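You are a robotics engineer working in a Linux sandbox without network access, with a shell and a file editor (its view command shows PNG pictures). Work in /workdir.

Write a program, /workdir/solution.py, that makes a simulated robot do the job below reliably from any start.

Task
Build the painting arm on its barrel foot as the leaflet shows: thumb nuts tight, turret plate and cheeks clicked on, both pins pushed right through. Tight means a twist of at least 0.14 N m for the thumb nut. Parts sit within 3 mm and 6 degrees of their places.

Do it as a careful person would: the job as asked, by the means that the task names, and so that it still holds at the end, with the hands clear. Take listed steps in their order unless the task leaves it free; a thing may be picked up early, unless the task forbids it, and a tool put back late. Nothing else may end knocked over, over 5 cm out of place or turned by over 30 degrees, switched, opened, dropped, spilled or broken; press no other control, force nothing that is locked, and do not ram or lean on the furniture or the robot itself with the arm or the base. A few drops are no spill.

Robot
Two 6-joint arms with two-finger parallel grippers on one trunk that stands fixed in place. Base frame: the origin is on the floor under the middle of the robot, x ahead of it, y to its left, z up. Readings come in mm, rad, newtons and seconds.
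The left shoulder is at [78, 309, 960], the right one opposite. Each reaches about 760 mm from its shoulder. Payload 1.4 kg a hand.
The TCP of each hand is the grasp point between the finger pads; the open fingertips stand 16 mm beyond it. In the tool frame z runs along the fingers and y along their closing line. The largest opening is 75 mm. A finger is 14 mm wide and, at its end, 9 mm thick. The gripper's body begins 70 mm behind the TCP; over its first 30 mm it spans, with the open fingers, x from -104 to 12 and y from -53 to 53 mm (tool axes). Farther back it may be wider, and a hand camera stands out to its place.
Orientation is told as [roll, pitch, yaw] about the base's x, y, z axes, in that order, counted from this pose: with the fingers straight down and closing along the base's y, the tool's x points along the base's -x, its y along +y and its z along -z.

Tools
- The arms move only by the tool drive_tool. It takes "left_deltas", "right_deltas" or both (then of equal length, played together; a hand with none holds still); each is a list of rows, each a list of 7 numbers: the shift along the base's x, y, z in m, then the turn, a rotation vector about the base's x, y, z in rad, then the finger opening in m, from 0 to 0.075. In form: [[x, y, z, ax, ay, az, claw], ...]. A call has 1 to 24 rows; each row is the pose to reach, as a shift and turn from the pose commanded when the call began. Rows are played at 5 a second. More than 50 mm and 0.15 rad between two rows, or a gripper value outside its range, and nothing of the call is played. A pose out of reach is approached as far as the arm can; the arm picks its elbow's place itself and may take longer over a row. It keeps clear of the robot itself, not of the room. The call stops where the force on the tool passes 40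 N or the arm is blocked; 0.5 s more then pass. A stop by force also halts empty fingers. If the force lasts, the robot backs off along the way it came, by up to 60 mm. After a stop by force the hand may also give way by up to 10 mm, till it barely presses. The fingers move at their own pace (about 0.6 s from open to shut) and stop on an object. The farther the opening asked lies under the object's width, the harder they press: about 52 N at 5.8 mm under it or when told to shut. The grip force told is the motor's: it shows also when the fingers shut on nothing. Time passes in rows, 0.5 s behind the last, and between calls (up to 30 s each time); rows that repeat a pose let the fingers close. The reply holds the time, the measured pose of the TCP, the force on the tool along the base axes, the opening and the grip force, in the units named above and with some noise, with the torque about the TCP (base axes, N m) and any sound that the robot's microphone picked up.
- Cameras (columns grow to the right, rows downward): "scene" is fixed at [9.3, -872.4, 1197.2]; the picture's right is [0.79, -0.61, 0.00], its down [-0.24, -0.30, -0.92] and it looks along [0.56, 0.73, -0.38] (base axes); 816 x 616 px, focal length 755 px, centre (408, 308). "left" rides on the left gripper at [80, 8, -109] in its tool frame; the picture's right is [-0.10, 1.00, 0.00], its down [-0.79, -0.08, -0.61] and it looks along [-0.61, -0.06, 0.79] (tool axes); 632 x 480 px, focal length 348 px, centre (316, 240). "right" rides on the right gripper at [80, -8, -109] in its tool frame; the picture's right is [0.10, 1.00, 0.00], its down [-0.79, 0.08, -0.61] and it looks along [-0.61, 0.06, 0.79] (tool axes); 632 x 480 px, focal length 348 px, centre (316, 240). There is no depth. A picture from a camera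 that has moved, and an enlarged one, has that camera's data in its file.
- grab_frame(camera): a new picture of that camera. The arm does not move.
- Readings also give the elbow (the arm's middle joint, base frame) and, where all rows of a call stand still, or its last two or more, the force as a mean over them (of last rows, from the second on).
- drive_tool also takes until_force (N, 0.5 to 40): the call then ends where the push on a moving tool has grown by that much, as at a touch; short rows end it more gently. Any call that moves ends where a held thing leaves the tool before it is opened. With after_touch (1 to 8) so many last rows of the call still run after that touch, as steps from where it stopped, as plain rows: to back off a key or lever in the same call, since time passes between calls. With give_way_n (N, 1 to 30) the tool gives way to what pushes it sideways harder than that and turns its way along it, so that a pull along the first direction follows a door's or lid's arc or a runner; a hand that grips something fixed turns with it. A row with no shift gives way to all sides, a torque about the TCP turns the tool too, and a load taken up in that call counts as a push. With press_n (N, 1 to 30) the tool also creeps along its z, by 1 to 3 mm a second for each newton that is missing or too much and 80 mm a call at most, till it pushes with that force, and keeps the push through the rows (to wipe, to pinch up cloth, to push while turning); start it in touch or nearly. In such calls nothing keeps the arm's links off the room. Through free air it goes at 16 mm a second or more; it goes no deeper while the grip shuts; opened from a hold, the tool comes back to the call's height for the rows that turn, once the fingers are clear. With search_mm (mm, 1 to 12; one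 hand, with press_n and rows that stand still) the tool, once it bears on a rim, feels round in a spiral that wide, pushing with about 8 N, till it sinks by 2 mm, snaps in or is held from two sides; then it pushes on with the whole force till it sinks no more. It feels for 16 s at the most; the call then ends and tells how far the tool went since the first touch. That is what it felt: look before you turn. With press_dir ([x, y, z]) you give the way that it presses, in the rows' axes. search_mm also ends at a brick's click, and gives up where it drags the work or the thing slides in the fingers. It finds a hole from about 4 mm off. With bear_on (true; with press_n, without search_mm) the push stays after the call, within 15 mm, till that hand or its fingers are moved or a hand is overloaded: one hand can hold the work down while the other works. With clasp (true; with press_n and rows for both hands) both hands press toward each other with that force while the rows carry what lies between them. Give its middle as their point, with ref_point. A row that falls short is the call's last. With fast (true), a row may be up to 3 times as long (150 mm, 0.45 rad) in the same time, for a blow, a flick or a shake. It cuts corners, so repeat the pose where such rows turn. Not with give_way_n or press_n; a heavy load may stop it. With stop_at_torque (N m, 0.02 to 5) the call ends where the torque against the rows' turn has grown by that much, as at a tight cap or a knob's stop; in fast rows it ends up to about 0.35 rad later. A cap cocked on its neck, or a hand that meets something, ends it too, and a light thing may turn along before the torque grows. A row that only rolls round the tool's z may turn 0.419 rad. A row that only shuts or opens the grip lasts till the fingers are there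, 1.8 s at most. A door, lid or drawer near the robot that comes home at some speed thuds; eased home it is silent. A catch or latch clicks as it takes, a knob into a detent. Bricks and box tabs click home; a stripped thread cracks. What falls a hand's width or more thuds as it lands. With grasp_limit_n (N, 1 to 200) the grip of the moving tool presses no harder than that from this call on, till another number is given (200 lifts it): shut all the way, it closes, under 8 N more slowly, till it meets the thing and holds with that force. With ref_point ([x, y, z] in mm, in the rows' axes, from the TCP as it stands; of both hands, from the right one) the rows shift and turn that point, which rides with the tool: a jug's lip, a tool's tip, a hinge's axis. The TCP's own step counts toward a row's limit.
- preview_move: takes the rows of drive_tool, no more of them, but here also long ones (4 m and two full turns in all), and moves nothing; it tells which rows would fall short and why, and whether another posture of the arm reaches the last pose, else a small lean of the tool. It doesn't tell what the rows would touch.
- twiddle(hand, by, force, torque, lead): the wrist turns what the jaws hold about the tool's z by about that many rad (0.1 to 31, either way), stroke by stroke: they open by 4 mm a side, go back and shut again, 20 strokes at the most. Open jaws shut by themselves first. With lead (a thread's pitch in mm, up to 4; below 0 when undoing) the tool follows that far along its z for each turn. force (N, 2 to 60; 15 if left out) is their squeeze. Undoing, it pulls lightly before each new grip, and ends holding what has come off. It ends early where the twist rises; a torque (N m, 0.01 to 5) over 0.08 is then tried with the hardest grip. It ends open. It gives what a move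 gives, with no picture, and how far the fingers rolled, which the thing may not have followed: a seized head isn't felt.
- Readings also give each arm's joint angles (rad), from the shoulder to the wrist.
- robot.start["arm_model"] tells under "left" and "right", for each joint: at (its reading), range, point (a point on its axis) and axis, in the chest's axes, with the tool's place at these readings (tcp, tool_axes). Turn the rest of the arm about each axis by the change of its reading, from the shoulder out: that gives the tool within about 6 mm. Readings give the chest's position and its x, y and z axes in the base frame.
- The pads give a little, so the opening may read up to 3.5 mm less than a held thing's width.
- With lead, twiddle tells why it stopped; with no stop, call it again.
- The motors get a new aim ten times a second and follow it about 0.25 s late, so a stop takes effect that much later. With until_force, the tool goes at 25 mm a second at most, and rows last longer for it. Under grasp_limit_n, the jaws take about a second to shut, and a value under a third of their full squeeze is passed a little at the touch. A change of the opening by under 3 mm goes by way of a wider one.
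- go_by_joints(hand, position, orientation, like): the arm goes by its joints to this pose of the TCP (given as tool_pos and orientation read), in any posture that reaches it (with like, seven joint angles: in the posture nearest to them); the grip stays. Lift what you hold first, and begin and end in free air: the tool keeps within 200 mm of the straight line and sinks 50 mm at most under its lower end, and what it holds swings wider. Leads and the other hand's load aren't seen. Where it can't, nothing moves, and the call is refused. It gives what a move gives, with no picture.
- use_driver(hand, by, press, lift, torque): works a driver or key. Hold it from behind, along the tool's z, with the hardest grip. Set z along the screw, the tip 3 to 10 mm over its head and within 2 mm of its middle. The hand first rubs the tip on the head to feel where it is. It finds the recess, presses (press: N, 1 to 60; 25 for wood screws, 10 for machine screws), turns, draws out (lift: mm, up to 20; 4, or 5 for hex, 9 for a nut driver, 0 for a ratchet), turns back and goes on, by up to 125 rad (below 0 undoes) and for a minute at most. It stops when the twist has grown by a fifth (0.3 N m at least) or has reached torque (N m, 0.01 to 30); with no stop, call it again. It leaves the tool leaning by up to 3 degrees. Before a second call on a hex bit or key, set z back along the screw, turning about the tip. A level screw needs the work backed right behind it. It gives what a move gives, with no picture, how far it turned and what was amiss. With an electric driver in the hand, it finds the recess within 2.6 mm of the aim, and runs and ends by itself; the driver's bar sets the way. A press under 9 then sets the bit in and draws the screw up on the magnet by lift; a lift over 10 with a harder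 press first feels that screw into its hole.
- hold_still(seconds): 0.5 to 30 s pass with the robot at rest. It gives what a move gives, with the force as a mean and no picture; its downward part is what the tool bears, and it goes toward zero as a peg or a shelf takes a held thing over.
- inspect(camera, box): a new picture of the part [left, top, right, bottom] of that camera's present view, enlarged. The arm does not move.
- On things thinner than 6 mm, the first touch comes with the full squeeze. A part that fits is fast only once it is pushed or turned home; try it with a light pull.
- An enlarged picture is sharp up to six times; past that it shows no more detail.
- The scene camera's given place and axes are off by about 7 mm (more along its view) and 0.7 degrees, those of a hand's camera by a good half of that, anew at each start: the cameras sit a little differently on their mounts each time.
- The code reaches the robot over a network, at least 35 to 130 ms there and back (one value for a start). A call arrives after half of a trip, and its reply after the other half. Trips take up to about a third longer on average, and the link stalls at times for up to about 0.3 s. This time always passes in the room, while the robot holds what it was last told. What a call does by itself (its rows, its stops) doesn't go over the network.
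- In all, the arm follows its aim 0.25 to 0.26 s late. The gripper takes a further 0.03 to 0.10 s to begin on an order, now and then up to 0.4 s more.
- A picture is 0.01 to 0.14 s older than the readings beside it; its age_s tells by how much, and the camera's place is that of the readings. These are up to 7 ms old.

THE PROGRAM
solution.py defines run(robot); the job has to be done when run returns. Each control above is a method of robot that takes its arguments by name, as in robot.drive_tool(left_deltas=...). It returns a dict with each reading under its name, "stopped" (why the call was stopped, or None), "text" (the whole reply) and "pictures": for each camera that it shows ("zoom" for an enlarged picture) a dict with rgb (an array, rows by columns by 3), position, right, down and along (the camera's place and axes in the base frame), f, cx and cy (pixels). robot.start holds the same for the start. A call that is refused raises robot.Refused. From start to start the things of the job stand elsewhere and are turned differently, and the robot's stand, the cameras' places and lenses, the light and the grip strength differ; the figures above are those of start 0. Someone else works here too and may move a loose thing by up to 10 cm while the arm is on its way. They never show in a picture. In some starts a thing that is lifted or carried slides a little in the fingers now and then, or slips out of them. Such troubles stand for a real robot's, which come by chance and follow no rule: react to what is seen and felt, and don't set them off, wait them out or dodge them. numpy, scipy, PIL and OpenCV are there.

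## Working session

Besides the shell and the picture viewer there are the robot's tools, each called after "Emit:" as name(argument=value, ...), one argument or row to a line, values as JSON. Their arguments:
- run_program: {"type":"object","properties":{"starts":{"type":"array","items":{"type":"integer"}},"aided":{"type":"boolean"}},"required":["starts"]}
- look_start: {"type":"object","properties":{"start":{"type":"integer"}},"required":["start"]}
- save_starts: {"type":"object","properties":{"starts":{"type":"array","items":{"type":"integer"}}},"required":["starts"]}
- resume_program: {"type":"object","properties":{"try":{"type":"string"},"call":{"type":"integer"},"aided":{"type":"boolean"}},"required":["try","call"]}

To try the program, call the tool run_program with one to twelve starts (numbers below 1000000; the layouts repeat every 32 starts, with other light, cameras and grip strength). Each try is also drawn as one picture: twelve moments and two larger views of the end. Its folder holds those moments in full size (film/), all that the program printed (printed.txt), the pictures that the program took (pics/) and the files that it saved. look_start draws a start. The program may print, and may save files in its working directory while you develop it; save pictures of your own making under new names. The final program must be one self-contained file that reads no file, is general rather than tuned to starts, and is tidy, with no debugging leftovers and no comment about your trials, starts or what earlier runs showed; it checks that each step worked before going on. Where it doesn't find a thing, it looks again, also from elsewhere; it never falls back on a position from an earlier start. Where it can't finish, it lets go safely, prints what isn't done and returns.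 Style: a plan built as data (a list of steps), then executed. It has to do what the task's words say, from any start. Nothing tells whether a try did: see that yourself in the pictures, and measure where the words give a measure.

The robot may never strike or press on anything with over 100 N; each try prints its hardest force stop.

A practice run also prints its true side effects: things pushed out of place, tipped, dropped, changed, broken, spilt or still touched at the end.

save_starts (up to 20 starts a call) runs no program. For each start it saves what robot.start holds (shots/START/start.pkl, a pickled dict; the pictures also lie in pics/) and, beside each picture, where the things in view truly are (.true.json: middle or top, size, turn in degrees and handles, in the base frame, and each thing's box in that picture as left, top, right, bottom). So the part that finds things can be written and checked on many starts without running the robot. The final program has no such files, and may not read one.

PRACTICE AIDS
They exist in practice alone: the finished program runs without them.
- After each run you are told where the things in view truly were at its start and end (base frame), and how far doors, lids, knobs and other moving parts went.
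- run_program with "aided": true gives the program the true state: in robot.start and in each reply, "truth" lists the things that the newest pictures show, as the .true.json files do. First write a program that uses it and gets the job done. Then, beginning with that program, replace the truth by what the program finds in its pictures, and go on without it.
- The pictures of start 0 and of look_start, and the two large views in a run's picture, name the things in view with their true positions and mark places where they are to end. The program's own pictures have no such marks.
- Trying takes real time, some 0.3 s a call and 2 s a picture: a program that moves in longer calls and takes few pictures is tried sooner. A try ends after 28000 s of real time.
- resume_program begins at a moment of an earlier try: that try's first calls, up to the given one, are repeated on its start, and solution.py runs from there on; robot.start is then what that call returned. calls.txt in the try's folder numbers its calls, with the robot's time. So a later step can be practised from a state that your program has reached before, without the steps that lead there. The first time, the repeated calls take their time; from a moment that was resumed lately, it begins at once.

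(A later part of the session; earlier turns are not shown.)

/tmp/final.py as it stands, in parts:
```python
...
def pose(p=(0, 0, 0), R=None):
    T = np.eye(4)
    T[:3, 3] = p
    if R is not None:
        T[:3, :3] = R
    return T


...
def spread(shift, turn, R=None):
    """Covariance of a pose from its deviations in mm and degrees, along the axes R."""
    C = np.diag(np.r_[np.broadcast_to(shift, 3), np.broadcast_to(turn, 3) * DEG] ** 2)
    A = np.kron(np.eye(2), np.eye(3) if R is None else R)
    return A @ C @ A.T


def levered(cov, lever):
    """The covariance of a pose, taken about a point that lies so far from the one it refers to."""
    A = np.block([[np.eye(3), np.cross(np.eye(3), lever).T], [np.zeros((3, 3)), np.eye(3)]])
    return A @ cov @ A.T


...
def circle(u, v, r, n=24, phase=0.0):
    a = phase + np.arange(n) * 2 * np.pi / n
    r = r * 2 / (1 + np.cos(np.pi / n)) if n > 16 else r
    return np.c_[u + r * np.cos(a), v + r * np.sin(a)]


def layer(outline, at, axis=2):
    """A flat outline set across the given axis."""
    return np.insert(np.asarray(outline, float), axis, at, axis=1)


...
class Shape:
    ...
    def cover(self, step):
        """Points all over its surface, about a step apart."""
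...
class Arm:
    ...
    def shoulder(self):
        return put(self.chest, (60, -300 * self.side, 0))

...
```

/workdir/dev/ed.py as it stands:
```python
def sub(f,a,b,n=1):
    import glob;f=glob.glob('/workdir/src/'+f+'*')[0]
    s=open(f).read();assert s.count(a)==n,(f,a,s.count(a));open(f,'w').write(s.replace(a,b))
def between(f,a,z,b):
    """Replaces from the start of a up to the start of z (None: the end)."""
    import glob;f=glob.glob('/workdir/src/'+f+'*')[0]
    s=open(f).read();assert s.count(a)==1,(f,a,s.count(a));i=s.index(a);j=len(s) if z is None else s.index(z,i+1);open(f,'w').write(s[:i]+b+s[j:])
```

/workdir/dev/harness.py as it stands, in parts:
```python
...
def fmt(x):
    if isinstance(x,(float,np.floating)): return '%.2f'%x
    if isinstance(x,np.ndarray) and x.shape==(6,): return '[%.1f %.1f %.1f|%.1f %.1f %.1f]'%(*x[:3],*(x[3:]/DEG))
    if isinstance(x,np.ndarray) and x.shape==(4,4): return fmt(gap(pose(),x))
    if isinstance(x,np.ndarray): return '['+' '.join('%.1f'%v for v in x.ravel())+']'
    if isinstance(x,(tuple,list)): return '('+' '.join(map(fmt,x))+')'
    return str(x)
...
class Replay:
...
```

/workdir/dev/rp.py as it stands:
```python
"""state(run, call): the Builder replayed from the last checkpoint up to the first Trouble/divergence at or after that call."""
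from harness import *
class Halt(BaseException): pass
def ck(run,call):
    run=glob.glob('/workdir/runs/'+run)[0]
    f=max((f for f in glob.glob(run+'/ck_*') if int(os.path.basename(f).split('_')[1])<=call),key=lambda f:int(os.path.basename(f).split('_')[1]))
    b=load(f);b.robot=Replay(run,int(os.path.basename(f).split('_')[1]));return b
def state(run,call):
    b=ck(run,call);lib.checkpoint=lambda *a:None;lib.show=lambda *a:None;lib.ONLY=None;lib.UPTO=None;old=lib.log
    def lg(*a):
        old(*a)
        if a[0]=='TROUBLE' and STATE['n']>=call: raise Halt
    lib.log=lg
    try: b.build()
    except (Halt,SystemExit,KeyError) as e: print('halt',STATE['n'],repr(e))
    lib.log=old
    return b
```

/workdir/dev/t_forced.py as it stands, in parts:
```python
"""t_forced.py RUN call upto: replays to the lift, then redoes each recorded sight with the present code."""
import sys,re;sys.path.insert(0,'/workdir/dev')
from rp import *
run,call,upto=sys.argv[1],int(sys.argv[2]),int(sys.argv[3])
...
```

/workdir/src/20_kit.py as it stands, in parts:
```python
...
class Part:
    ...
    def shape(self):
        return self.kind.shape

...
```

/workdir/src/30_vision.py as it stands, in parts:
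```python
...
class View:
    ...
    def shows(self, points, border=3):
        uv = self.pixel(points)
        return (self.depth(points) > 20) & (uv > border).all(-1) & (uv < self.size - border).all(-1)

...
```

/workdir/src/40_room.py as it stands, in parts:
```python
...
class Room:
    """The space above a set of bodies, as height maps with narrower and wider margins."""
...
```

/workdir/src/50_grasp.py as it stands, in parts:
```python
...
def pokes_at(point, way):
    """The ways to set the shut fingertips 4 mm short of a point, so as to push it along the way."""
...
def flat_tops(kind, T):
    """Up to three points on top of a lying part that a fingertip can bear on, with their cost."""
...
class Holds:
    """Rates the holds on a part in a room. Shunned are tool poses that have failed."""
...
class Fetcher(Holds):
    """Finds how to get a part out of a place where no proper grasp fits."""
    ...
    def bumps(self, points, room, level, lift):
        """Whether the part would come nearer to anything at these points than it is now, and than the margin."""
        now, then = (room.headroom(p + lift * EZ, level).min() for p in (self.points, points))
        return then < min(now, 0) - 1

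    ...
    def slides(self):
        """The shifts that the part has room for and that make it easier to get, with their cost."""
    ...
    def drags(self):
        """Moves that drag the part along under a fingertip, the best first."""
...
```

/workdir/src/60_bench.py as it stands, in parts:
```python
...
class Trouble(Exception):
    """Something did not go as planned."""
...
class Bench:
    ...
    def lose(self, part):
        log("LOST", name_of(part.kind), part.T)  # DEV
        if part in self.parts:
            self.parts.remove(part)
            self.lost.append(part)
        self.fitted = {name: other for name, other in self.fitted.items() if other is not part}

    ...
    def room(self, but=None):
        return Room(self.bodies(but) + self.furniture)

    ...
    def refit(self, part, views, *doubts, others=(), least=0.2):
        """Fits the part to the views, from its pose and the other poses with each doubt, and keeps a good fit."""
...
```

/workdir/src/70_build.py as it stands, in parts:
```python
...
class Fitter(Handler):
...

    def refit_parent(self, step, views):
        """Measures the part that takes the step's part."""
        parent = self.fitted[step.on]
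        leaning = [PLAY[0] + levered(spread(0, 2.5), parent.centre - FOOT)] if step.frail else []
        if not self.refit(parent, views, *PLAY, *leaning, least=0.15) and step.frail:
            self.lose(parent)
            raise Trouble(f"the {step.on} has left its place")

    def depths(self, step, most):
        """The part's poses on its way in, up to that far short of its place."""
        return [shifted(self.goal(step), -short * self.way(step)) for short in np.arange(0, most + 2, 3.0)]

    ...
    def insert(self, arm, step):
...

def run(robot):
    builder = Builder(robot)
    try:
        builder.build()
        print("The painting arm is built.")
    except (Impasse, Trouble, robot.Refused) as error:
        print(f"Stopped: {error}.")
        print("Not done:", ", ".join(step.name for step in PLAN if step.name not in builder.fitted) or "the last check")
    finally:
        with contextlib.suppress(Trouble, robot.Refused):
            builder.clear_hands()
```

View /workdir/view/a.png

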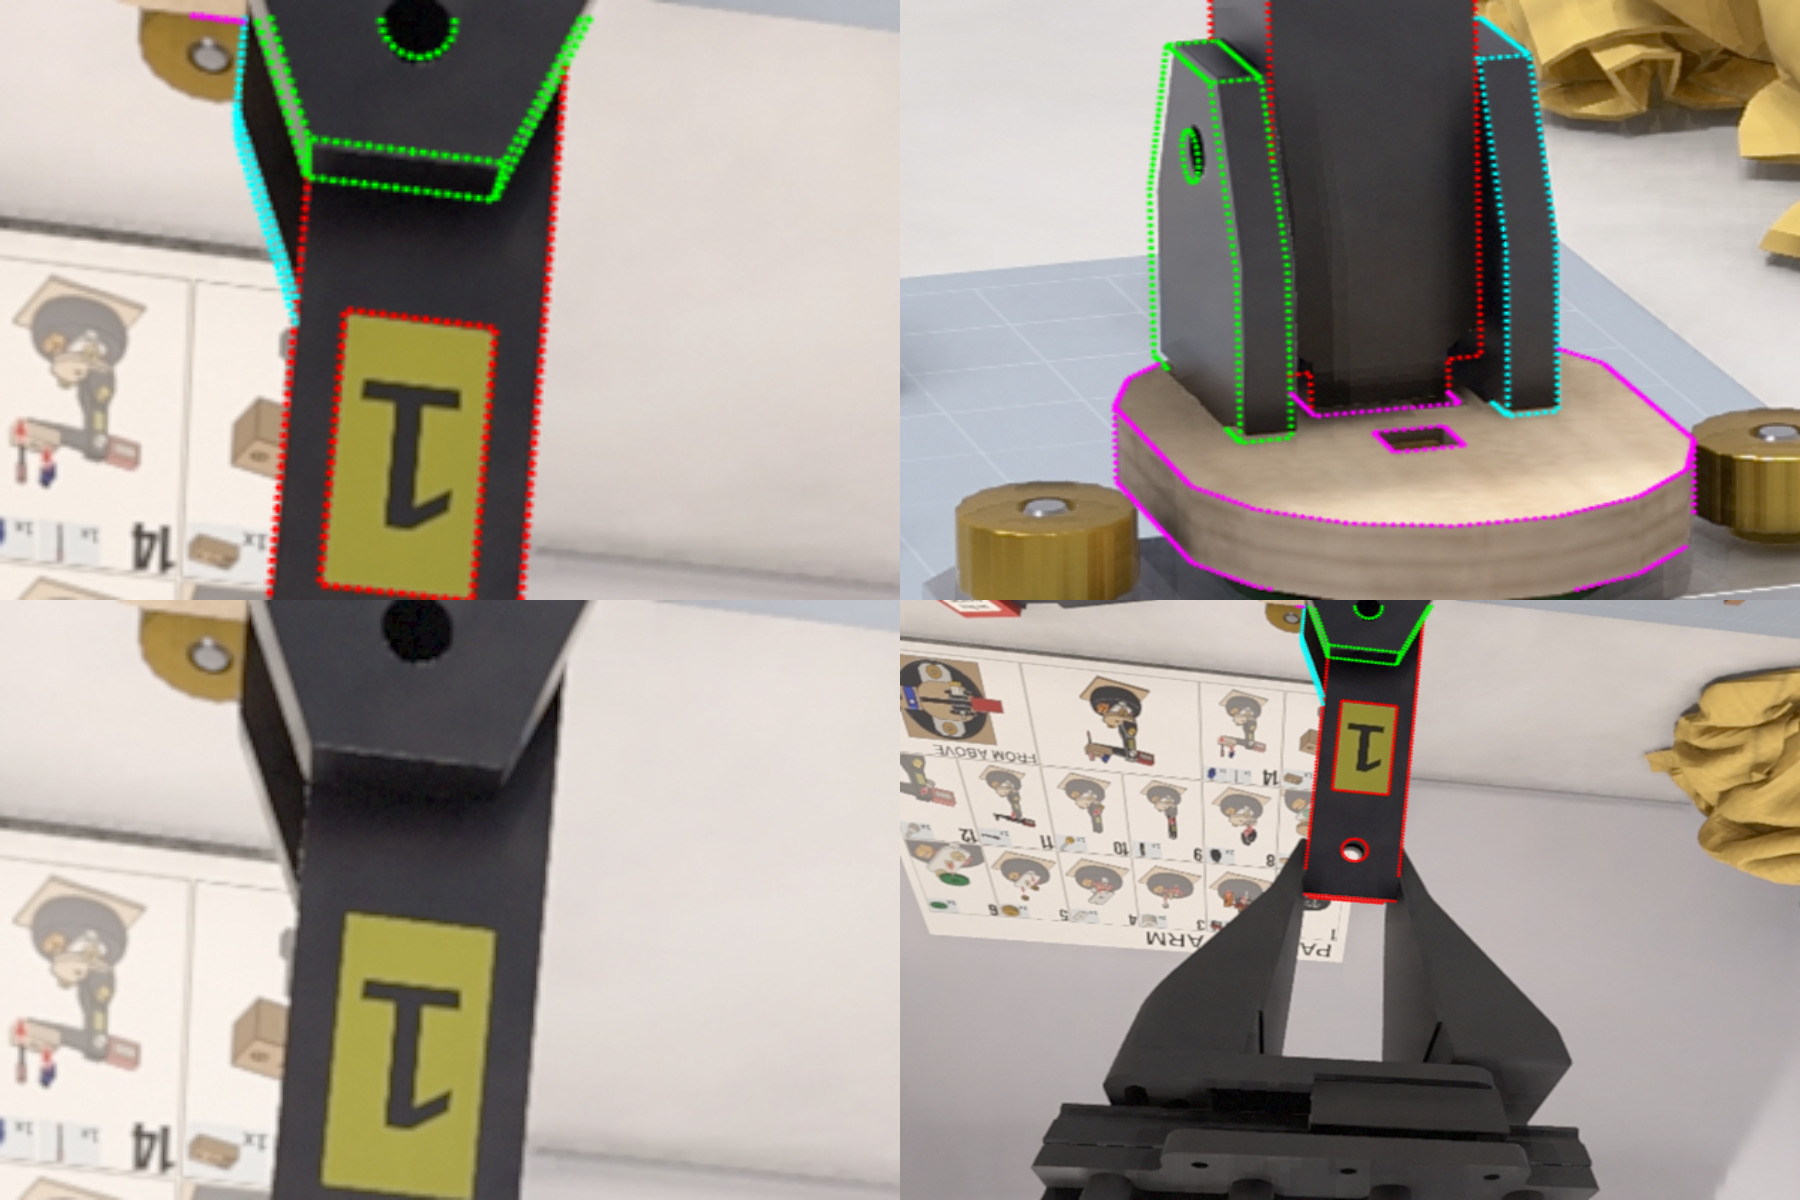

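```bash
cd /workdir && cat > dev/e32.py <<'E'
import re,sys;sys.path.insert(0,'/workdir/dev')
from ed import *
between('70','    def refit_parent(self, step, views):','    def depths(','''    def refit_parent(self, step, views):
        """Measures the part that takes the step's part; a firm one only if the hand's camera shows it too."""
        parent = self.fitted[step.on]
        if not step.frail:
            if views[-1].shows(put(parent.T, parent.shape.cover(8))).mean() > 0.3:
                self.refit(parent, views, *PLAY, least=0.15)
        elif not self.refit(parent, views, *PLAY, PLAY[0] + levered(spread(0, 2.5), parent.centre - FOOT), least=0.15):
            self.lose(parent)
            raise Trouble(f"the {step.on} has left its place")

''')
sub('70','''    def run(''','''    def run(''',0)
sub('70','''    except (Impasse, Trouble, robot.Refused) as error:
        print(f"Stopped: {error}.")''','''    except Exception as error:
        print(f"Stopped: {error}.")''')
E
python dev/e32.py; python dev/t_forced.py 029_start134 1105 1290 2>&1 | grep -v -e work -e '^  *1... MISS' | paste - - | tail -32;  python dev/t_forced.py 029_start128 1842 1945 2>&1 | grep -v -e work -e '^  *1... MISS' | paste - -
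```

```text
was 1128 MISS [4.2 1.5 -56.3|0.8 -1.5 -0.8] [-0.8 -0.6 -2.2]	   aside [3.5 0.7 0.0]
was 1139 MISS [0.1 0.7 -53.3|0.1 0.1 -0.0] [3.2 2.7 0.3]	   aside [-0.8 -0.6 0.0]
was 1150 MISS [-1.2 -0.4 -55.2|-0.0 0.2 0.1] [2.1 1.4 0.5]	   aside [-2.3 -2.1 0.0]
was 1161 MISS [-0.4 0.8 -54.3|0.1 0.1 0.2] [1.6 1.4 0.0]	   aside [-1.6 -1.3 0.0]
was 1170 MISS [0.6 -0.5 -55.6|-0.2 -0.0 -0.1] [2.3 2.0 0.3]	   aside [-0.6 -3.0 0.0]
was 1188 MISS [0.3 -1.2 -6.2|-0.7 0.7 -0.4] [-0.9 1.2 8.0]	   aside [-0.9 -2.5 0.0]
was 1194 MISS [0.3 -1.3 -6.1|-0.1 0.4 -0.5] [-4.9 -2.4 5.2]	   aside [-1.7 -2.7 0.0]
was 1200 MISS [0.3 -1.2 -6.0|0.0 0.2 -0.5] [-6.5 -3.1 4.9]	   aside [-4.2 -2.4 0.0]
was 1208 MISS [-1.2 -0.1 -51.0|-0.4 -0.7 -0.2] [3.5 2.4 0.3]	   aside [-2.7 -2.5 0.0]
was 1219 MISS [0.3 -0.6 -53.9|-0.2 0.0 -0.3] [2.8 2.4 0.3]	   aside [-1.4 -3.2 0.0]
was 1236 MISS [0.5 -0.1 -6.1|-0.5 0.8 -0.4] [-0.2 0.6 5.6]	   aside [-0.6 -1.8 0.0]
was 1242 MISS [-2.2 -0.3 -6.4|0.0 2.0 0.4] [-1.8 0.1 6.3]	   aside [-1.5 -2.2 0.0]
was 1249 MISS [0.5 -0.5 -6.0|0.5 0.0 -0.8] [-5.2 -2.9 3.8]	   aside [-2.7 -2.3 0.0]
was 1261 MISS [-1.4 -0.8 -54.3|-0.3 0.0 0.2] [2.1 1.7 0.3]	   aside [-3.2 -3.4 0.0]
was 1268 MISS [-0.1 0.4 -52.5|-0.1 -0.1 0.2] [2.9 2.5 0.6]	   aside [-1.9 -2.4 0.0]
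was 1285 MISS [0.4 -0.7 -5.5|-0.8 0.7 -0.2] [-1.8 -0.2 5.5]	   aside [-1.1 -1.8 0.0]
was 1862 MISS [1.2 -1.6 -77.9|0.8 0.5 1.1] [4.4 0.2 1.7]	   aside [1.3 -6.3 -0.4]
was 1871 MISS [-0.6 0.4 -72.7|-0.2 0.1 -0.6] [3.3 0.8 1.7]	   aside [-0.7 -3.9 -0.2]
was 1882 MISS [-0.7 -2.5 -73.2|-0.3 -0.0 -1.3] [2.3 0.9 1.3]	   aside [-0.8 -6.8 -0.4]
was 1893 MISS [0.4 -0.6 -72.9|-0.1 -0.1 1.0] [2.6 0.7 1.1]	   aside [0.2 -4.9 -0.3]
was 1904 MISS [-5.2 0.4 -66.6|4.5 3.0 1.2] [1.0 -0.3 5.3]	   aside [-3.4 -8.0 -0.9]
was 1912 MISS [-5.3 5.2 -67.4|1.5 2.0 -2.8] [1.4 -0.2 5.0]	   aside [-3.2 -4.7 -0.6]
was 1924 MISS [1.4 -0.2 -71.7|-0.0 0.1 -4.2] [2.6 0.9 1.1]	   aside [8.6 -7.9 -0.4]
was 1933 MISS [-0.5 0.6 -71.6|0.1 0.2 1.1] [2.8 0.8 1.3]	   aside [6.5 -7.6 -0.6]
was 1942 MISS [0.6 -0.3 -72.5|-0.2 -0.1 5.6] [0.9 0.2 0.3]	   aside [6.8 -9.9 -0.6]
```

```bash
cd /workdir && grep -E "FOUND|ready|plan" runs/029_start134/log.txt | head -24 | cut -c1-140; ls runs/029_start134/pics | head -40 | tr '\n' ' '; cat dev/t_plan.py | head -30; sed -n '/^def lying_doubt/,/^def colour_match/p' src/45_find.py | head -70
```

```text
54 FOUND FOREARM [147.2 -164.3 0.2|119.6 18.3 -121.1]
54 FOUND BLOCK [-195.0 -10.9 4.0|-121.4 11.6 121.4]
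54 FOUND SERVO [-66.6 346.6 -11.9|0.3 -0.7 48.9]
54 FOUND BATTERY [-120.8 -88.3 0.1|-0.3 0.5 145.8]
54 FOUND WRIST_SERVO [-40.8 -272.9 0.0|-0.1 -0.3 -5.0]
54 FOUND NUT [-79.9 290.1 0.0|0.1 -0.3 3.1]
54 FOUND NUT [-79.9 240.2 -0.1|-0.0 -0.0 -1.0]
54 FOUND SPACER [-113.9 43.1 0.1|-0.1 -0.1 4.2]
54 FOUND SPACER [132.3 323.1 -11.8|0.2 -0.1 -1.1]
55 ready battery 2.11 2.11
55 ready base servo 2.49 2.49
55 ready far spacer 2.91 2.91
55 ready near spacer inf inf
55 plan drag left -1.39 0.00 0 [19.2 436.3 -11.8|0.2 -0.1 -1.1] [125.4 327.1 19.9|33.9 126.4 -15.8]
80 FOUND SPACER [16.8 434.0 -11.9|0.1 -0.3 -4.6]
80 ready near spacer 2.02 2.02
80 ready far thumb nut 2.01 2.01
80 ready near thumb nut 1.67 1.67
80 ready forearm inf inf
81 ready forearm inf inf
82 ready forearm inf inf
82 ready wrist block 2.97 2.97
82 ready wrist servo 5.49 5.99
82 ready forearm inf inf
000_left.json 000_left.png 000_right.json 000_right.png 000_scene.json 000_scene.png 004_scene.json 004_scene.png 005_zoom.json 005_zoom.png 006_zoom.json 006_zoom.png 007_zoom.json 007_zoom.png 008_zoom.json 008_zoom.png 009_zoom.json 009_zoom.png 010_zoom.json 010_zoom.png 011_zoom.json 011_zoom.png 014_right.json 014_right.png 016_right.json 016_right.png 018_right.json 018_right.png 021_right.json 021_right.png 023_right.json 023_right.png 025_right.json 025_right.png 028_right.json 028_right.png 030_right.json 030_right.png 033_right.json 033_right.png """Plans the whole job offline with ideal moves."""
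from harness import *
STATE['dir']='view'
class Ideal(Builder):
    def pick(s,part,move,lift):
        part.T=part.T@move.relabel;s.held=part;a=part.T@move.grasp;s.o+=' | %s %s c%.1f w%.0f t%.0f'%(move.purpose,move.arm.hand[0],move.cost,move.width,angle(a[:3,2],-EZ)/DEG);s.cost=max(s.cost,move.cost)
        if move.purpose=='tow':
            s.o+=' sk%.0f'%(norm(gap(move.grasp,move.square)[3:])/DEG);arm=move.arm;arm.q=arm.joints(a);arm.load=part;arm.width=move.width;part.in_hand=inv(move.square);part.T=a@part.in_hand
    def set_aside(s,arm):
        rest=s.resting_place(arm);arm.load=None;arm.q=PARKED;arm.width=75
        if rest is None: raise Trouble('no rest')
        if not any(angle(rest[2,:3],(r@V)[2,:3])<.02 for r,_ in s.held.kind.rests for V in s.held.kind.variants): s.o+=' ODD'
        s.put_down(arm,rest)
    def put_down(s,arm,rest): s.held.T=rest;s.o+=' @%d,%d'%tuple(rest[:2,3])
    def drag(s,part,move):
        a=part.T@move.grasp;s.o+=' | DRAG %s c%.1f t%.0f %s'%(move.arm.hand[0],move.cost,angle(a[:3,2],-EZ)/DEG,fmt(gap(part.T,move.rest)[:2]));part.T=move.rest
def ideal(old):
    b=Ideal(None);b.arms=old.arms;b.furniture=[old.furniture[0],(CLOTH,pose()),(LEAFLET,pose(190*EX))];b.parts=[Part(BARREL,pose(),None)];b.fitted={'barrel':b.parts[0]}
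    b.lost=[Part(p.kind,p.T,p.cov) for p in old.parts[1:]]
    for p in list(b.lost): b.found(p)
    for arm in b.arms: arm.q=PARKED;arm.load=None
    return b
def plan(b,only=None):
    out=[];ok=True
    for phase in('ready','fit'):
        for st in PLAN:
            if phase=='ready' and st.home: continue
            t0=time.time();b.o='';b.cost=0;part=b.part_for(st) if phase=='fit' else b.rooms_to_come(st)[0];T0=part.T
            try:
                if only and st.home: pass
def lying_doubt(shift, turn, tipped):
    return spread((shift, shift, 0.6 * shift), 0.7 * turn) if tipped else spread((shift, shift, 0.3), (0.4, 0.4, turn))


def colour_match(kind, T, sights):
```

```bash
cd /workdir && cat > dev/x2.py <<'E'
import sys;sys.path.insert(0,'/workdir/dev')
from rp import *
b=ck('029_start134',84);p=next(p for p in b.parts if p.kind is FOREARM);room=b.room(p)
print(fmt(p.T),fmt(put(p.T,p.shape.hull).min(0)),fmt(put(p.T,p.shape.hull).max(0)),'leaflet',fmt(b.furniture[-1][1]),[fmt(a.shoulder()) for a in b.arms])
f=Fetcher(room,b.arms,FOREARM,p.T)
print('tows',np.isfinite(f.at(pose())).sum())
sl=sorted(f.slides(),key=lambda s:s[0]);print('slides',[(round(e,1),fmt(s[:2])) for e,s in sl[:14]])
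for pt,e in flat_tops(FOREARM,p.T):
    pk=pokes_at(pt,-EZ);print('top',fmt(pt),np.isfinite(Holds(Room(room.bodies+[(p.shape,p.T)]),b.arms,FOREARM,pk).at(pose())).sum(),np.isfinite(Holds(Room([]),b.arms,FOREARM,pk).at(pose())).sum())
print('drags',len(f.drags()))
for k,way in enumerate(layer(circle(0,0,1,16),0)):
    for far in range(10,330,10):
        moved=f.points+far*way;a,c=f.bumps(moved,f.room,0,2),f.bumps(moved,f.others,2,8)
        if a or c: print(k*22.5,far,'room' if a else 'others',end='; ');break
R=Replay(glob.glob('runs/029_start134')[0]);
ims=[cv2.imread(f'runs/029_start134/pics/{n}.png') for n in('004_scene','028_right')]
cv2.imwrite('view/a.png',np.hstack([cv2.resize(i,(816,616)) for i in ims]))
E
python dev/x2.py
```

```text
[147.2 -164.3 0.2|119.6 18.3 -121.1] [103.4 -223.5 -12.2] [178.3 -71.4 9.4] leaflet [190.0 0.0 0.0|0.0 0.0 0.0] ['[-504.0 -286.7 208.2]', '[-504.0 313.3 208.2]']
tows 0
slides [(np.float64(32.5), '[-0.0 -120.0]'), (np.float64(32.5), '[-0.0 -160.0]')]
top [150.5 -168.7 3.8] 14 27
top [163.3 -190.0 8.7] 11 27
top [148.9 -143.6 4.8] 15 26
drags 0
0.0 20 room; 22.5 20 room; 45.0 20 room; 67.5 40 room; 90.0 250 others; 112.5 30 room; 135.0 20 room; 157.5 10 room; 180.0 10 room; 202.5 10 room; 225.0 20 room; 247.5 30 room; 292.5 40 room; 315.0 20 room; 337.5 20 room; 
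```

View /workdir/view/a.png

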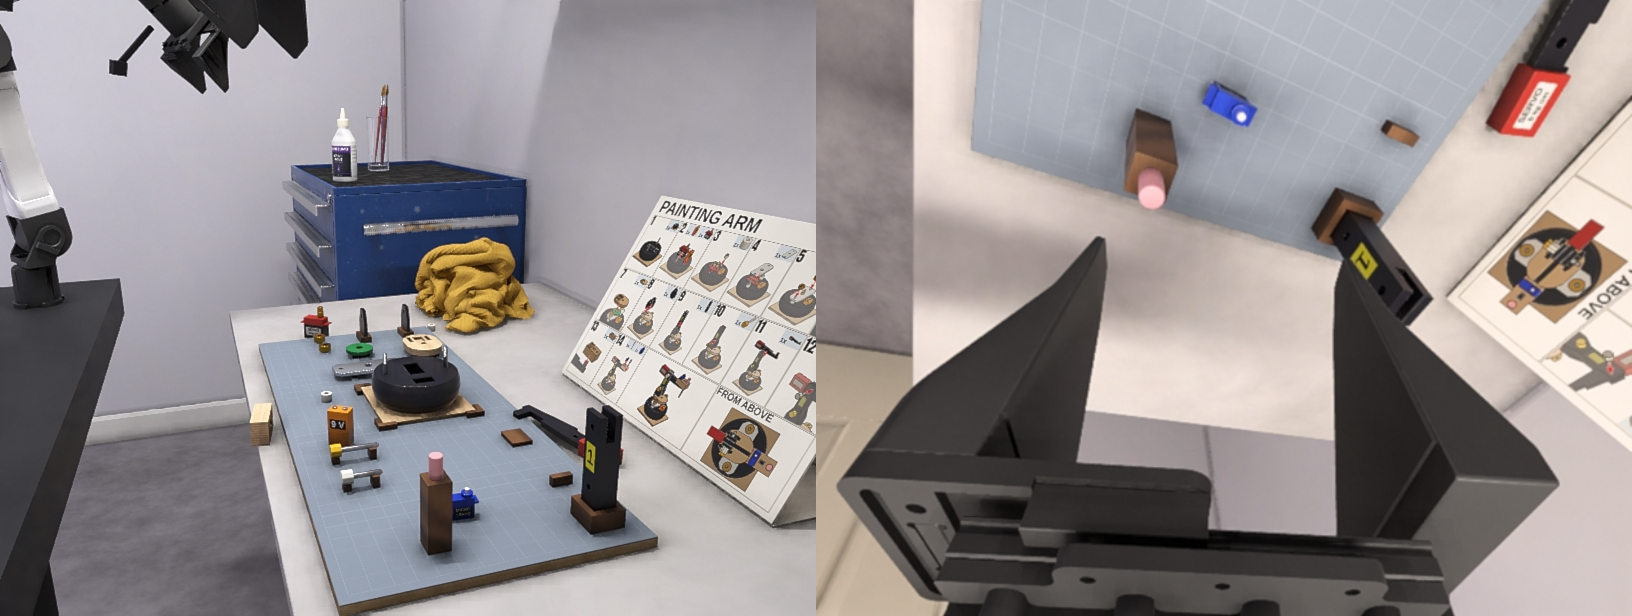

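```bash
cd /workdir && ls src dev | head -100 && wc -l src/*.py && cat dev/mode.json && cat dev/stub.py
```

```text
dev:
__pycache__
body_D.pkl
build.py
cad.py
cam.py
cases
dims.json
e30.py
e31.py
e32.py
ed.py
err.pkl
err.py
fallback.py
fitcad.py
fitfinger.py
found_0.pkl
found_1.pkl
found_11.pkl
found_12.pkl
found_13.pkl
found_15.pkl
found_2.pkl
found_3.pkl
found_5.pkl
found_6.pkl
found_9.pkl
g1.py
g2.py
g3.py
grab.py
harness.py
hb.py
kin.py
lg.sh
lib.py
loc0.py
loc1.py
loc2.py
mk.py
mock.py
mode.json
mont.py
ortho.py
ov.py
rp.py
s_body.py
s_finger.py
s_nut.py
s_rep.py
s_stair.py
s_survey.py
s_tow.py
scenes.pkl
sheet.py
show.py
src_027
src_029
stub.py
t1.py
t_aim.py
t_aim2.py
t_blind.py
t_body.py
t_body2.py
t_body3.py
t_cast.py
t_cell.py
t_col.py
t_droop.py
t_edge.py
t_find.py
t_forced.py
t_kal.py
t_leaf.py
t_lost.py
t_mask.py
t_mat.py
t_mat2.py
t_mem.py
t_mock.py
t_plan.py
t_rest.py
t_rim.py
t_rp.py
t_sc.py
t_top.py
t_track.py
t_tur.py
t_way.py
t_why.py
tab.py
truth.py
txt.py
x1.py
x2.py

src:
00_geom.py
   116 src/00_geom.py
   147 src/10_shapes.py
   225 src/20_kit.py
   210 src/25_arm.py
   229 src/30_vision.py
   133 src/35_locate.py
   141 src/40_room.py
   258 src/45_find.py
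   324 src/50_grasp.py
    56 src/55_plan.py
   292 src/60_bench.py
   134 src/65_scout.py
   716 src/70_build.py
  2981 total
{"cap": 2600, "until": 1797890746.651939}import sys
sys.path.insert(0,'/workdir/dev')
from harness import *
def run(robot):
    b,mode=begin(robot)
    try:
        if mode.get('script'): exec(open('/workdir/dev/'+mode['script']).read(),{**globals(),'b':b,'mode':mode})
        else:
            lib.UPTO=mode.get("upto")
            b.build();log('DONE');print('DONE')
    except (Exception,Cap): log(traceback.format_exc());print(traceback.format_exc()[-90:])
    import resource;log('END cpu',time.process_time(),'MB',resource.getrusage(0).ru_maxrss//1024)
```

```bash
cd /workdir && cat src/50_grasp.py
```

```text
# ---------------------------------------------------------------- choosing grasps

PUT_DOWN_COST = 3.0


@dataclass
class Grasps:
    """Ways to take hold of a part: tool poses in its frame by [variant, family], with a width and a cost each."""
    tools: np.ndarray
    widths: np.ndarray
    costs: np.ndarray


@functools.cache
def grasps_of(kind, fine=False):
    """The proper grasps of a part; if fine, in small steps and with the makeshift ones."""
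    found, points = [], kind.shape.cover(2.5)
    for (point, axis, width, cost), side, turn, (depth, extra) in itertools.product(
            [grip for grip in kind.grips if fine or grip[3] < MAKESHIFT], (1, -1),
            np.arange(0, 360, 3 if fine else 10) * DEG, ((7, 0), (11, 0.15), (13.5, 0.5))):
        z = rot(axis * turn) @ (EX if axis[2] else EZ)
        T = pose(point - depth * z, np.column_stack([np.cross(side * axis, z), side * axis, z]))
        x, y, z = put(inv(T), points).T
        under_finger = (x < 8.5) & np.any([(z < end + 1.5) & (x > back - 1.5) for end, back, _ in FINGER_STEPS], 0)
        if not ((under_finger & (np.abs(y) > width / 2 + 0.8)) | (z < np.where(x < 16, -58, -95))).any():
            found.append((T, width, cost + extra))
    tools, widths, costs = (np.array(column) for column in zip(*found))
    return Grasps(np.array(kind.variants)[:, None] @ tools, widths, costs)


def rough_grasps(kind, T):
    """Grasps of the part at T that may be askew, for the fingers to square it as they close.

    Returns them in the mat's frame, with the gaps they need as their widths, and (square grasp, width) for each.
    """
    fine, own, found = grasps_of(kind, True), Room([(kind.shape, T)]), []
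    square = (T @ fine.tools).reshape(-1, 4, 4)
    widths, costs = (np.tile(column, len(fine.tools)) for column in (fine.widths, fine.costs))
    alike = np.round(square[:, :3] * (6, 6, 25, 0.7)).reshape(len(square), -1)
    index = np.unique(alike + 0.0, axis=0, return_index=True)[1]
    index = index[square[index, 2, 2] < -0.2]
    square, widths, costs = square[index], widths[index], costs[index]
    line, pads = square[:, :3, 1], square[:, :3, 3] + 9 * square[:, :3, 2]
    off_middle = norm(np.cross(put(T, kind.middle) - pads, line), axis=1).clip(0, 15)
    levelling = np.arcsin(line[:, 2:].clip(-1, 1)) * unit(np.cross(EZ, line))
    for yaw, share in itertools.product(vec(0, 12, -12, 24, -24) * DEG, (0, 0.5, 1)):
        R = rz(yaw) @ Rotation.from_rotvec(share * levelling).as_matrix()
        tools = square.copy()
        tools[:, :3, :3], tools[:, :3, 3] = R @ square[:, :3, :3], pads - 9 * (R @ square[:, :3, 2:3])[..., 0]
        skew = np.hypot(yaw, share * norm(levelling, axis=1))
        gaps = np.minimum(widths + 36 * np.sin(skew), WIDEST - 8)
        ok = (skew < 29 * DEG) & ((share == 0) | (norm(levelling, axis=1) > 8 * DEG))
        askew = ok & (skew > 0)
        ok[askew] = own.takes_hand(tools[askew], gaps[askew] + 6, (0, 0, 0))
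        found.append((tools[ok], gaps[ok], (costs + skew * (4 + off_middle / 3))[ok], square[ok], widths[ok]))
    tools, gaps, costs, square, widths = (np.concatenate(column) for column in zip(*found))
    return Grasps(tools[None], gaps, costs), list(zip(inv(T) @ square, widths))


def pokes_at(point, way):
    """The ways to set the shut fingertips 4 mm short of a point, so as to push it along the way."""
    tip, found = box(-7, 7, -8.5, 8.5, 6, 16.3), []
    for yaw, pitch, roll in itertools.product(*(np.arange(*r) * DEG for r in ((0, 360, 15), (0, 80, 10), (0, 360, 30)))):
        R = rz(yaw) @ ry(-pitch) @ rz(roll - yaw) @ DOWN
        corners = tip @ R.T
        foremost = corners[corners @ way > (corners @ way).max() - 2.5]
        if len(foremost) > 1 and (pitch or not yaw):
            found.append(pose(point - 4 * way - foremost.mean(0), R))
    return Grasps(np.array([found]), np.full(len(found), -8.0), np.zeros(len(found)))


def flat_tops(kind, T):
    """Up to three points on top of a lying part that a fingertip can bear on, with their cost."""
    top, points = Room([(kind.shape, T)]), put(T, kind.shape.cover(2.5))
    around = top.headroom(points[:, None] + layer(circle(0, 0, 4, 8), 0), 0) + MARGINS[0]
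    points, found = points[(np.abs(around) < 3).all(1)], []
    while len(points) and len(found) < 3:
        away = norm((points - put(T, kind.middle))[:, :2], axis=1)
        found.append((points[away.argmin()], away.min() / 40))
        points = points[norm(points - found[-1][0], axis=1) > 25]
    return found


@dataclass
class Move:
    """A hold on a part, and what it is for: to fit it, to put it down at 'rest', to tow it or to drag it to 'rest'.

    The part is first taken to be turned by 'relabel', which leaves it looking the same. The hand goes to 'grasp'
    with its fingers over 'gap' apart; as they close to 'width', the part settles into the hold 'square'.
    """
    purpose: str
    arm: Arm
    cost: float
    grasp: np.ndarray
    gap: float
    square: np.ndarray | None = None
    width: float = 0.0
    relabel: np.ndarray = field(default_factory=pose)
    rest: np.ndarray | None = None


@dataclass
class Stopover:
    """A pose to put a part down in, the costs of its holds by [arm, family], and the cost of lying so."""
    T: np.ndarray
    holds: np.ndarray
    cost: float
    exact: np.ndarray | None = None


class Holds:
    """Rates the holds on a part in a room. Shunned are tool poses that have failed."""

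    def __init__(self, room, arms, kind, grasps=None, shunned=()):
        self.room, self.arms, self.kind, self.shunned = room, arms, kind, shunned
        self.grasps = grasps or grasps_of(kind)

    def at(self, T, way=-EZ, stroke=20.0, among=True, rough=False):
        """The cost of each [arm, variant, family] hold on the part at T, where it comes in along the way."""
        tools = T @ self.grasps.tools
        costs = np.full((len(self.arms), *tools.shape[:2]), np.inf)
        for arm, out, allowed in zip(self.arms, costs, np.broadcast_to(among, costs.shape)):
            index = np.nonzero(allowed & (tools[..., 2, 2] < 0.1))
            at, widths = tools[index], self.grasps.widths[index[1]]
            q = arm.rough_joints(np.array([at, shifted(at, -(stroke + 12) * way), backed(at, 35)]))
            spare = np.minimum(leeway(q), q[..., 2] - 0.35).min(0)
            wrist = put(inv(arm.chest), at[:, :3, 3] - 170 * at[:, :3, 2])
            ok = (spare > 0.08) & (arm.side * wrist[:, 1] < 170)
            ok[ok] = off_the_trunk(inv(arm.base()) @ at[ok])
            checks = [(at, 8, True)] + ([] if rough else [(at, 8, False), (at, 0, False), (backed(at, 20), 8, False),
                                                          (shifted(at, -stroke * way), 0, False)])
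            for poses, extra, hull_only in checks:
                ok[ok] = self.room.takes_hand(poses[ok], (widths[ok] + extra).clip(0), TIGHT, hull_only)
            cost = np.arccos((at[:, :3, 2] @ way).clip(-1, 1)) + 4 * (0.3 - spare).clip(0) + 0.1 * np.abs(q[0, :, 5])
            cost[ok] += 0.5 * ~self.room.takes_hand(at[ok], widths[ok] + 14, ROOMY, rough)
            for T_failed in self.shunned:
                alike = (at[:, :3, :3] * T_failed[:3, :3]).sum((1, 2)) > 2.85
                cost += 1.5 * (alike & (norm(at[:, :3, 3] - T_failed[:3, 3], axis=1) < 20))
            out[index] = np.where(ok, cost, np.inf)
        return costs

    def alike(self, grasp):
        """Which [variant, family] grasps differ little from this one."""
        return np.abs((self.grasps.tools - grasp)[..., :3, :] * (50, 50, 50, 1)).max((2, 3)) < 11

    def distinct(self, costs, most):
        """The cheapest (arm, variant, family) entries whose holds differ clearly."""
        costs = costs.copy()
        for _ in range(most):
            if not np.isfinite(costs).any():
                return
            a, variant, family = np.unravel_index(costs.argmin(), costs.shape)
            costs[a, self.alike(self.grasps.tools[variant, family])[:costs.shape[1]]] = np.inf
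            yield a, variant, family

    def spots(self):
        """Some open places on the mat."""
        cell = MAP_CELLS[1]
        bare = np.abs(self.room.heights(1) - MARGINS[1]) < 0.1
        space = cv2.distanceTransform(bare.astype(np.uint8), cv2.DIST_L2, 5) * cell
        for _ in range(6):
            i, j = np.unravel_index(space.argmax(), space.shape)
            yield np.r_[MAP_LOW + vec(i, j) * cell, 0]
            cv2.circle(space, (int(j), int(i)), int(80 / cell), 0, -1)

    def stopovers(self):
        """Poses in which the part can be put down, their holds rated roughly."""
        found, spots, flat = [], list(self.spots()), Room([])
        for rest, lean in self.kind.rests:
            rest = shifted(rest, -put(rest, self.kind.shape.centre) * (1, 1, 0))
            tools = shifted(rest @ self.grasps.tools, TABLE * EZ)
            among = flat.takes_hand(tools.reshape(-1, 4, 4), np.tile(self.grasps.widths + 8, len(tools)), TIGHT, True)
            for spot, yaw in itertools.product(spots, np.arange(0, 359 / self.kind.symmetry(rest), 30) * DEG):
                T = pose(spot, rz(yaw)) @ rest
                shadow = put(T, self.kind.shape.cover(5)) * (1, 1, 0)
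                clear, spacious = (np.abs(self.room.headroom(shadow, k) + MARGINS[k]).max() < 0.1 for k in (2, 3))
                if clear and among.any():
                    costs = self.at(T, among=among.reshape(tools.shape[:2]), rough=True)
                    found.append(Stopover(T, costs.min(1), PUT_DOWN_COST + 0.15 / lean + 0.7 * (not spacious)))
        return found

    def sweeps(self, nut):
        """(arm, first grasp, angle) for turning the nut about its axis, the best first."""
        costs = self.at(nut, stroke=8) + self.grasps.costs
        worst, options = costs, []
        for steps in range(1, 9):
            worst = np.maximum(worst, np.roll(costs, steps, 1))
            options += [(worst[index] + 6 / steps, index, steps) for index in self.distinct(worst, 4)]
        return [(self.arms[a], self.grasps.tools[variant, family], steps * 2 * np.pi / costs.shape[1])
                for _, (a, variant, family), steps in sorted(options)]


class Planner(Holds):
    """Finds how to bring a part to a step's goal, by way of put-downs on the mat where one grasp won't do."""

    def __init__(self, room, arms, step, goal, shunned=()):
        super().__init__(room, arms, step.kind, None, shunned)
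        self.step, self.goal = step, goal
        self.places = np.min([self.at(shifted(goal, -slack * step.way), step.way, step.stroke - slack) + 0.4 * k
                              for k, slack in enumerate(step.slacks)], 0) + [self.blindness(arm) for arm in arms]

    def blindness(self, arm):
        """The cost of each [variant, family] hold for leaving the hole at or beyond the edge of the hand's picture."""
        x, y, z = np.moveaxis(np.linalg.inv(self.grasps.tools @ arm.mount)[..., :3, :] @ (*(self.step.nose + 8 * self.step.way), 1), -1, 0)
        spare = np.minimum(0.9 * z - np.abs(x), 0.69 * z - np.abs(y)) / np.abs(z)
        return (2 - 14 * spare).clip(0, 3)

    def outlook(self):
        """The cost still to come for each [arm, family] hold, and for each stopover."""
        to_go, values = self.places.min(1), []
        for _ in range(4):
            values = [stop.cost + (stop.holds + self.grasps.costs + to_go).min() for stop in self.stopovers]
            to_go = np.min([to_go] + [stop.holds + value for stop, value in zip(self.stopovers, values)], 0)
        return to_go, values

    def value(self, picks):
        """The cost of the whole way to the goal, given the costs of the first holds."""
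        picks = picks.min(1) + self.grasps.costs
        direct = (picks + self.places.min(1)).min()
        return direct if direct < PUT_DOWN_COST + 1.5 else (picks + self.outlook()[0]).min()

    def ways_on(self, picks):
        """The best stopovers to go to with these picks, rated exactly, and the cost from each on."""
        while True:
            values = self.outlook()[1]
            totals = [(picks.min(1) + stop.holds).min() + value for stop, value in zip(self.stopovers, values)]
            best = [(self.stopovers[k], values[k]) for k in np.argsort(totals)[:min(6, np.isfinite(totals).sum())]]
            unsure = [stop for stop, _ in best if stop.exact is None]
            if not unsure:
                return best
            for stop in unsure:
                stop.exact = self.at(stop.T)
                stop.holds = stop.exact.min(1)

    def moves(self, T, picks, direct=True):
        """The first moves of the plans that lead from T to the goal, the best first."""
        picks = picks + self.grasps.costs
        moves = self.pairs(picks, self.places, None, 12) if direct else []
        yield from (move for move in moves if move.cost < PUT_DOWN_COST + 1.5 and self.deliverable(move))
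        moves = [move for move in moves if move.cost >= PUT_DOWN_COST + 1.5]
        self.stopovers = [stop for stop in self.stopovers if pieces(T, stop.T, 25) > 1]
        for stop, value in self.ways_on(picks):
            moves += self.pairs(picks, stop.exact + value, stop.T, 3)
        yield from filter(self.deliverable, sorted(moves, key=lambda move: move.cost))

    def pairs(self, picks, places, rest, most):
        """The cheapest pairs of a pick and a place with the same hold."""
        variants, moves = self.kind.variants, []
        for a, _, family in self.distinct((picks.min(1) + places.min(1))[:, None], most):
            costs = picks[a, :, family, None] + places[a, :, family] + 0.4 * (1 - np.eye(len(variants)))
            i, j = np.unravel_index(costs.argmin(), costs.shape)
            hold = self.grasps.tools[j, family], self.grasps.widths[family]
            moves.append(Move("fit" if rest is None else "put down", self.arms[a], costs[i, j], *hold, *hold,
                              variants[i] @ inv(variants[j]), rest))
        return sorted(moves, key=lambda move: move.cost)

    def deliverable(self, move):
        """Whether the arm can bring the part to where the move sets it down."""
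        step, load = self.step, Part(self.kind, self.goal, None, inv(move.grasp))
        places = ([shifted(self.goal, -short * step.way) for short in (step.stroke + 12, step.slacks[-1])]
                  if move.rest is None else [shifted(move.rest, 15 * EZ), move.rest])
        passable = self.room.passable(move.arm, places @ move.grasp, move.width, load)
        if move.rest is None and not passable:
            self.places[self.arms.index(move.arm), self.alike(move.grasp)] = np.inf
        return passable


class Fetcher(Holds):
    """Finds how to get a part out of a place where no proper grasp fits."""

    def __init__(self, room, arms, kind, T, shunned=()):
        grasps, self.squares = rough_grasps(kind, T)
        super().__init__(room, arms, kind, grasps, shunned)
        self.T, self.points = T, put(T, kind.shape.cover(5))
        self.others = Room([body for body in room.bodies if body[0] is not MAT and body[0] is not LEAFLET])

    def bumps(self, points, room, level, lift):
        """Whether the part would come nearer to anything at these points than it is now, and than the margin."""
        now, then = (room.headroom(p + lift * EZ, level).min() for p in (self.points, points))
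        return then < min(now, 0) - 1

    def tows(self, way, far):
        """Moves that lift the part out with a rough grasp, the best first."""
        costs = self.at(pose(), way, far) + self.grasps.costs
        for a, _, k in self.distinct(costs, 20):
            tool, (square, width) = self.grasps.tools[0, k], self.squares[k]
            if not self.bumps(put(tool @ inv(square), self.kind.shape.cover(5)), self.others, 1, 20):
                yield Move("tow", self.arms[a], costs[a, 0, k], inv(self.T) @ tool, self.grasps.widths[k], square, width)

    def slides(self):
        """The shifts that the part has room for and that make it easier to get, with their cost."""
        def distance(points):
            return min(norm((points.mean(0) - arm.shoulder())[:2]) for arm in self.arms)

        for way in layer(circle(0, 0, 1, 16), 0):
            for far in range(10, 330, 10):
                moved = self.points + far * way
                if self.bumps(moved, self.room, 0, 2) or self.bumps(moved, self.others, 2, 8) or moved[:, 0].min() < TABLE_EDGE + 15:
                    break
                if far in (20, 50, 80, 120, 160, 210, 260, 320):
                    costs = self.at(pose(far * way), rough=True) + self.grasps.costs
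                    if np.isfinite(costs).any():
                        yield costs.min() - 0.6 * np.log(np.isfinite(costs).sum()) + far / 100, min(far, 160) * way
                    elif 500 < distance(moved) < distance(self.points) - 12:
                        yield distance(moved) / 20, min(far, 160) * way

    def drags(self):
        """Moves that drag the part along under a fingertip, the best first."""
        moves, with_part = [], Room(self.room.bodies + [(self.kind.shape, self.T)])
        slides = sorted(self.slides(), key=lambda slide: slide[0])[:12]
        for point, extra in flat_tops(self.kind, self.T):
            pokes = pokes_at(point, -EZ)
            starts = Holds(with_part, self.arms, self.kind, pokes, self.shunned).at(pose())
            tips = Holds(self.room, self.arms, self.kind, pokes)
            for ease, shift in slides:
                costs = starts
                for share in np.linspace(1, 0, int(norm(shift) / 25) + 2)[:-1]:
                    costs = np.maximum(costs, tips.at(pose(share * shift - 4 * EZ), among=np.isfinite(costs)))
                moves += [Move("drag", self.arms[a], ease + extra + costs[a, 0, k], inv(self.T) @ pokes.tools[0, k], 0,
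                               rest=shifted(self.T, shift)) for a, _, k in tips.distinct(costs, 2)]
        return sorted(moves, key=lambda move: move.cost)
```

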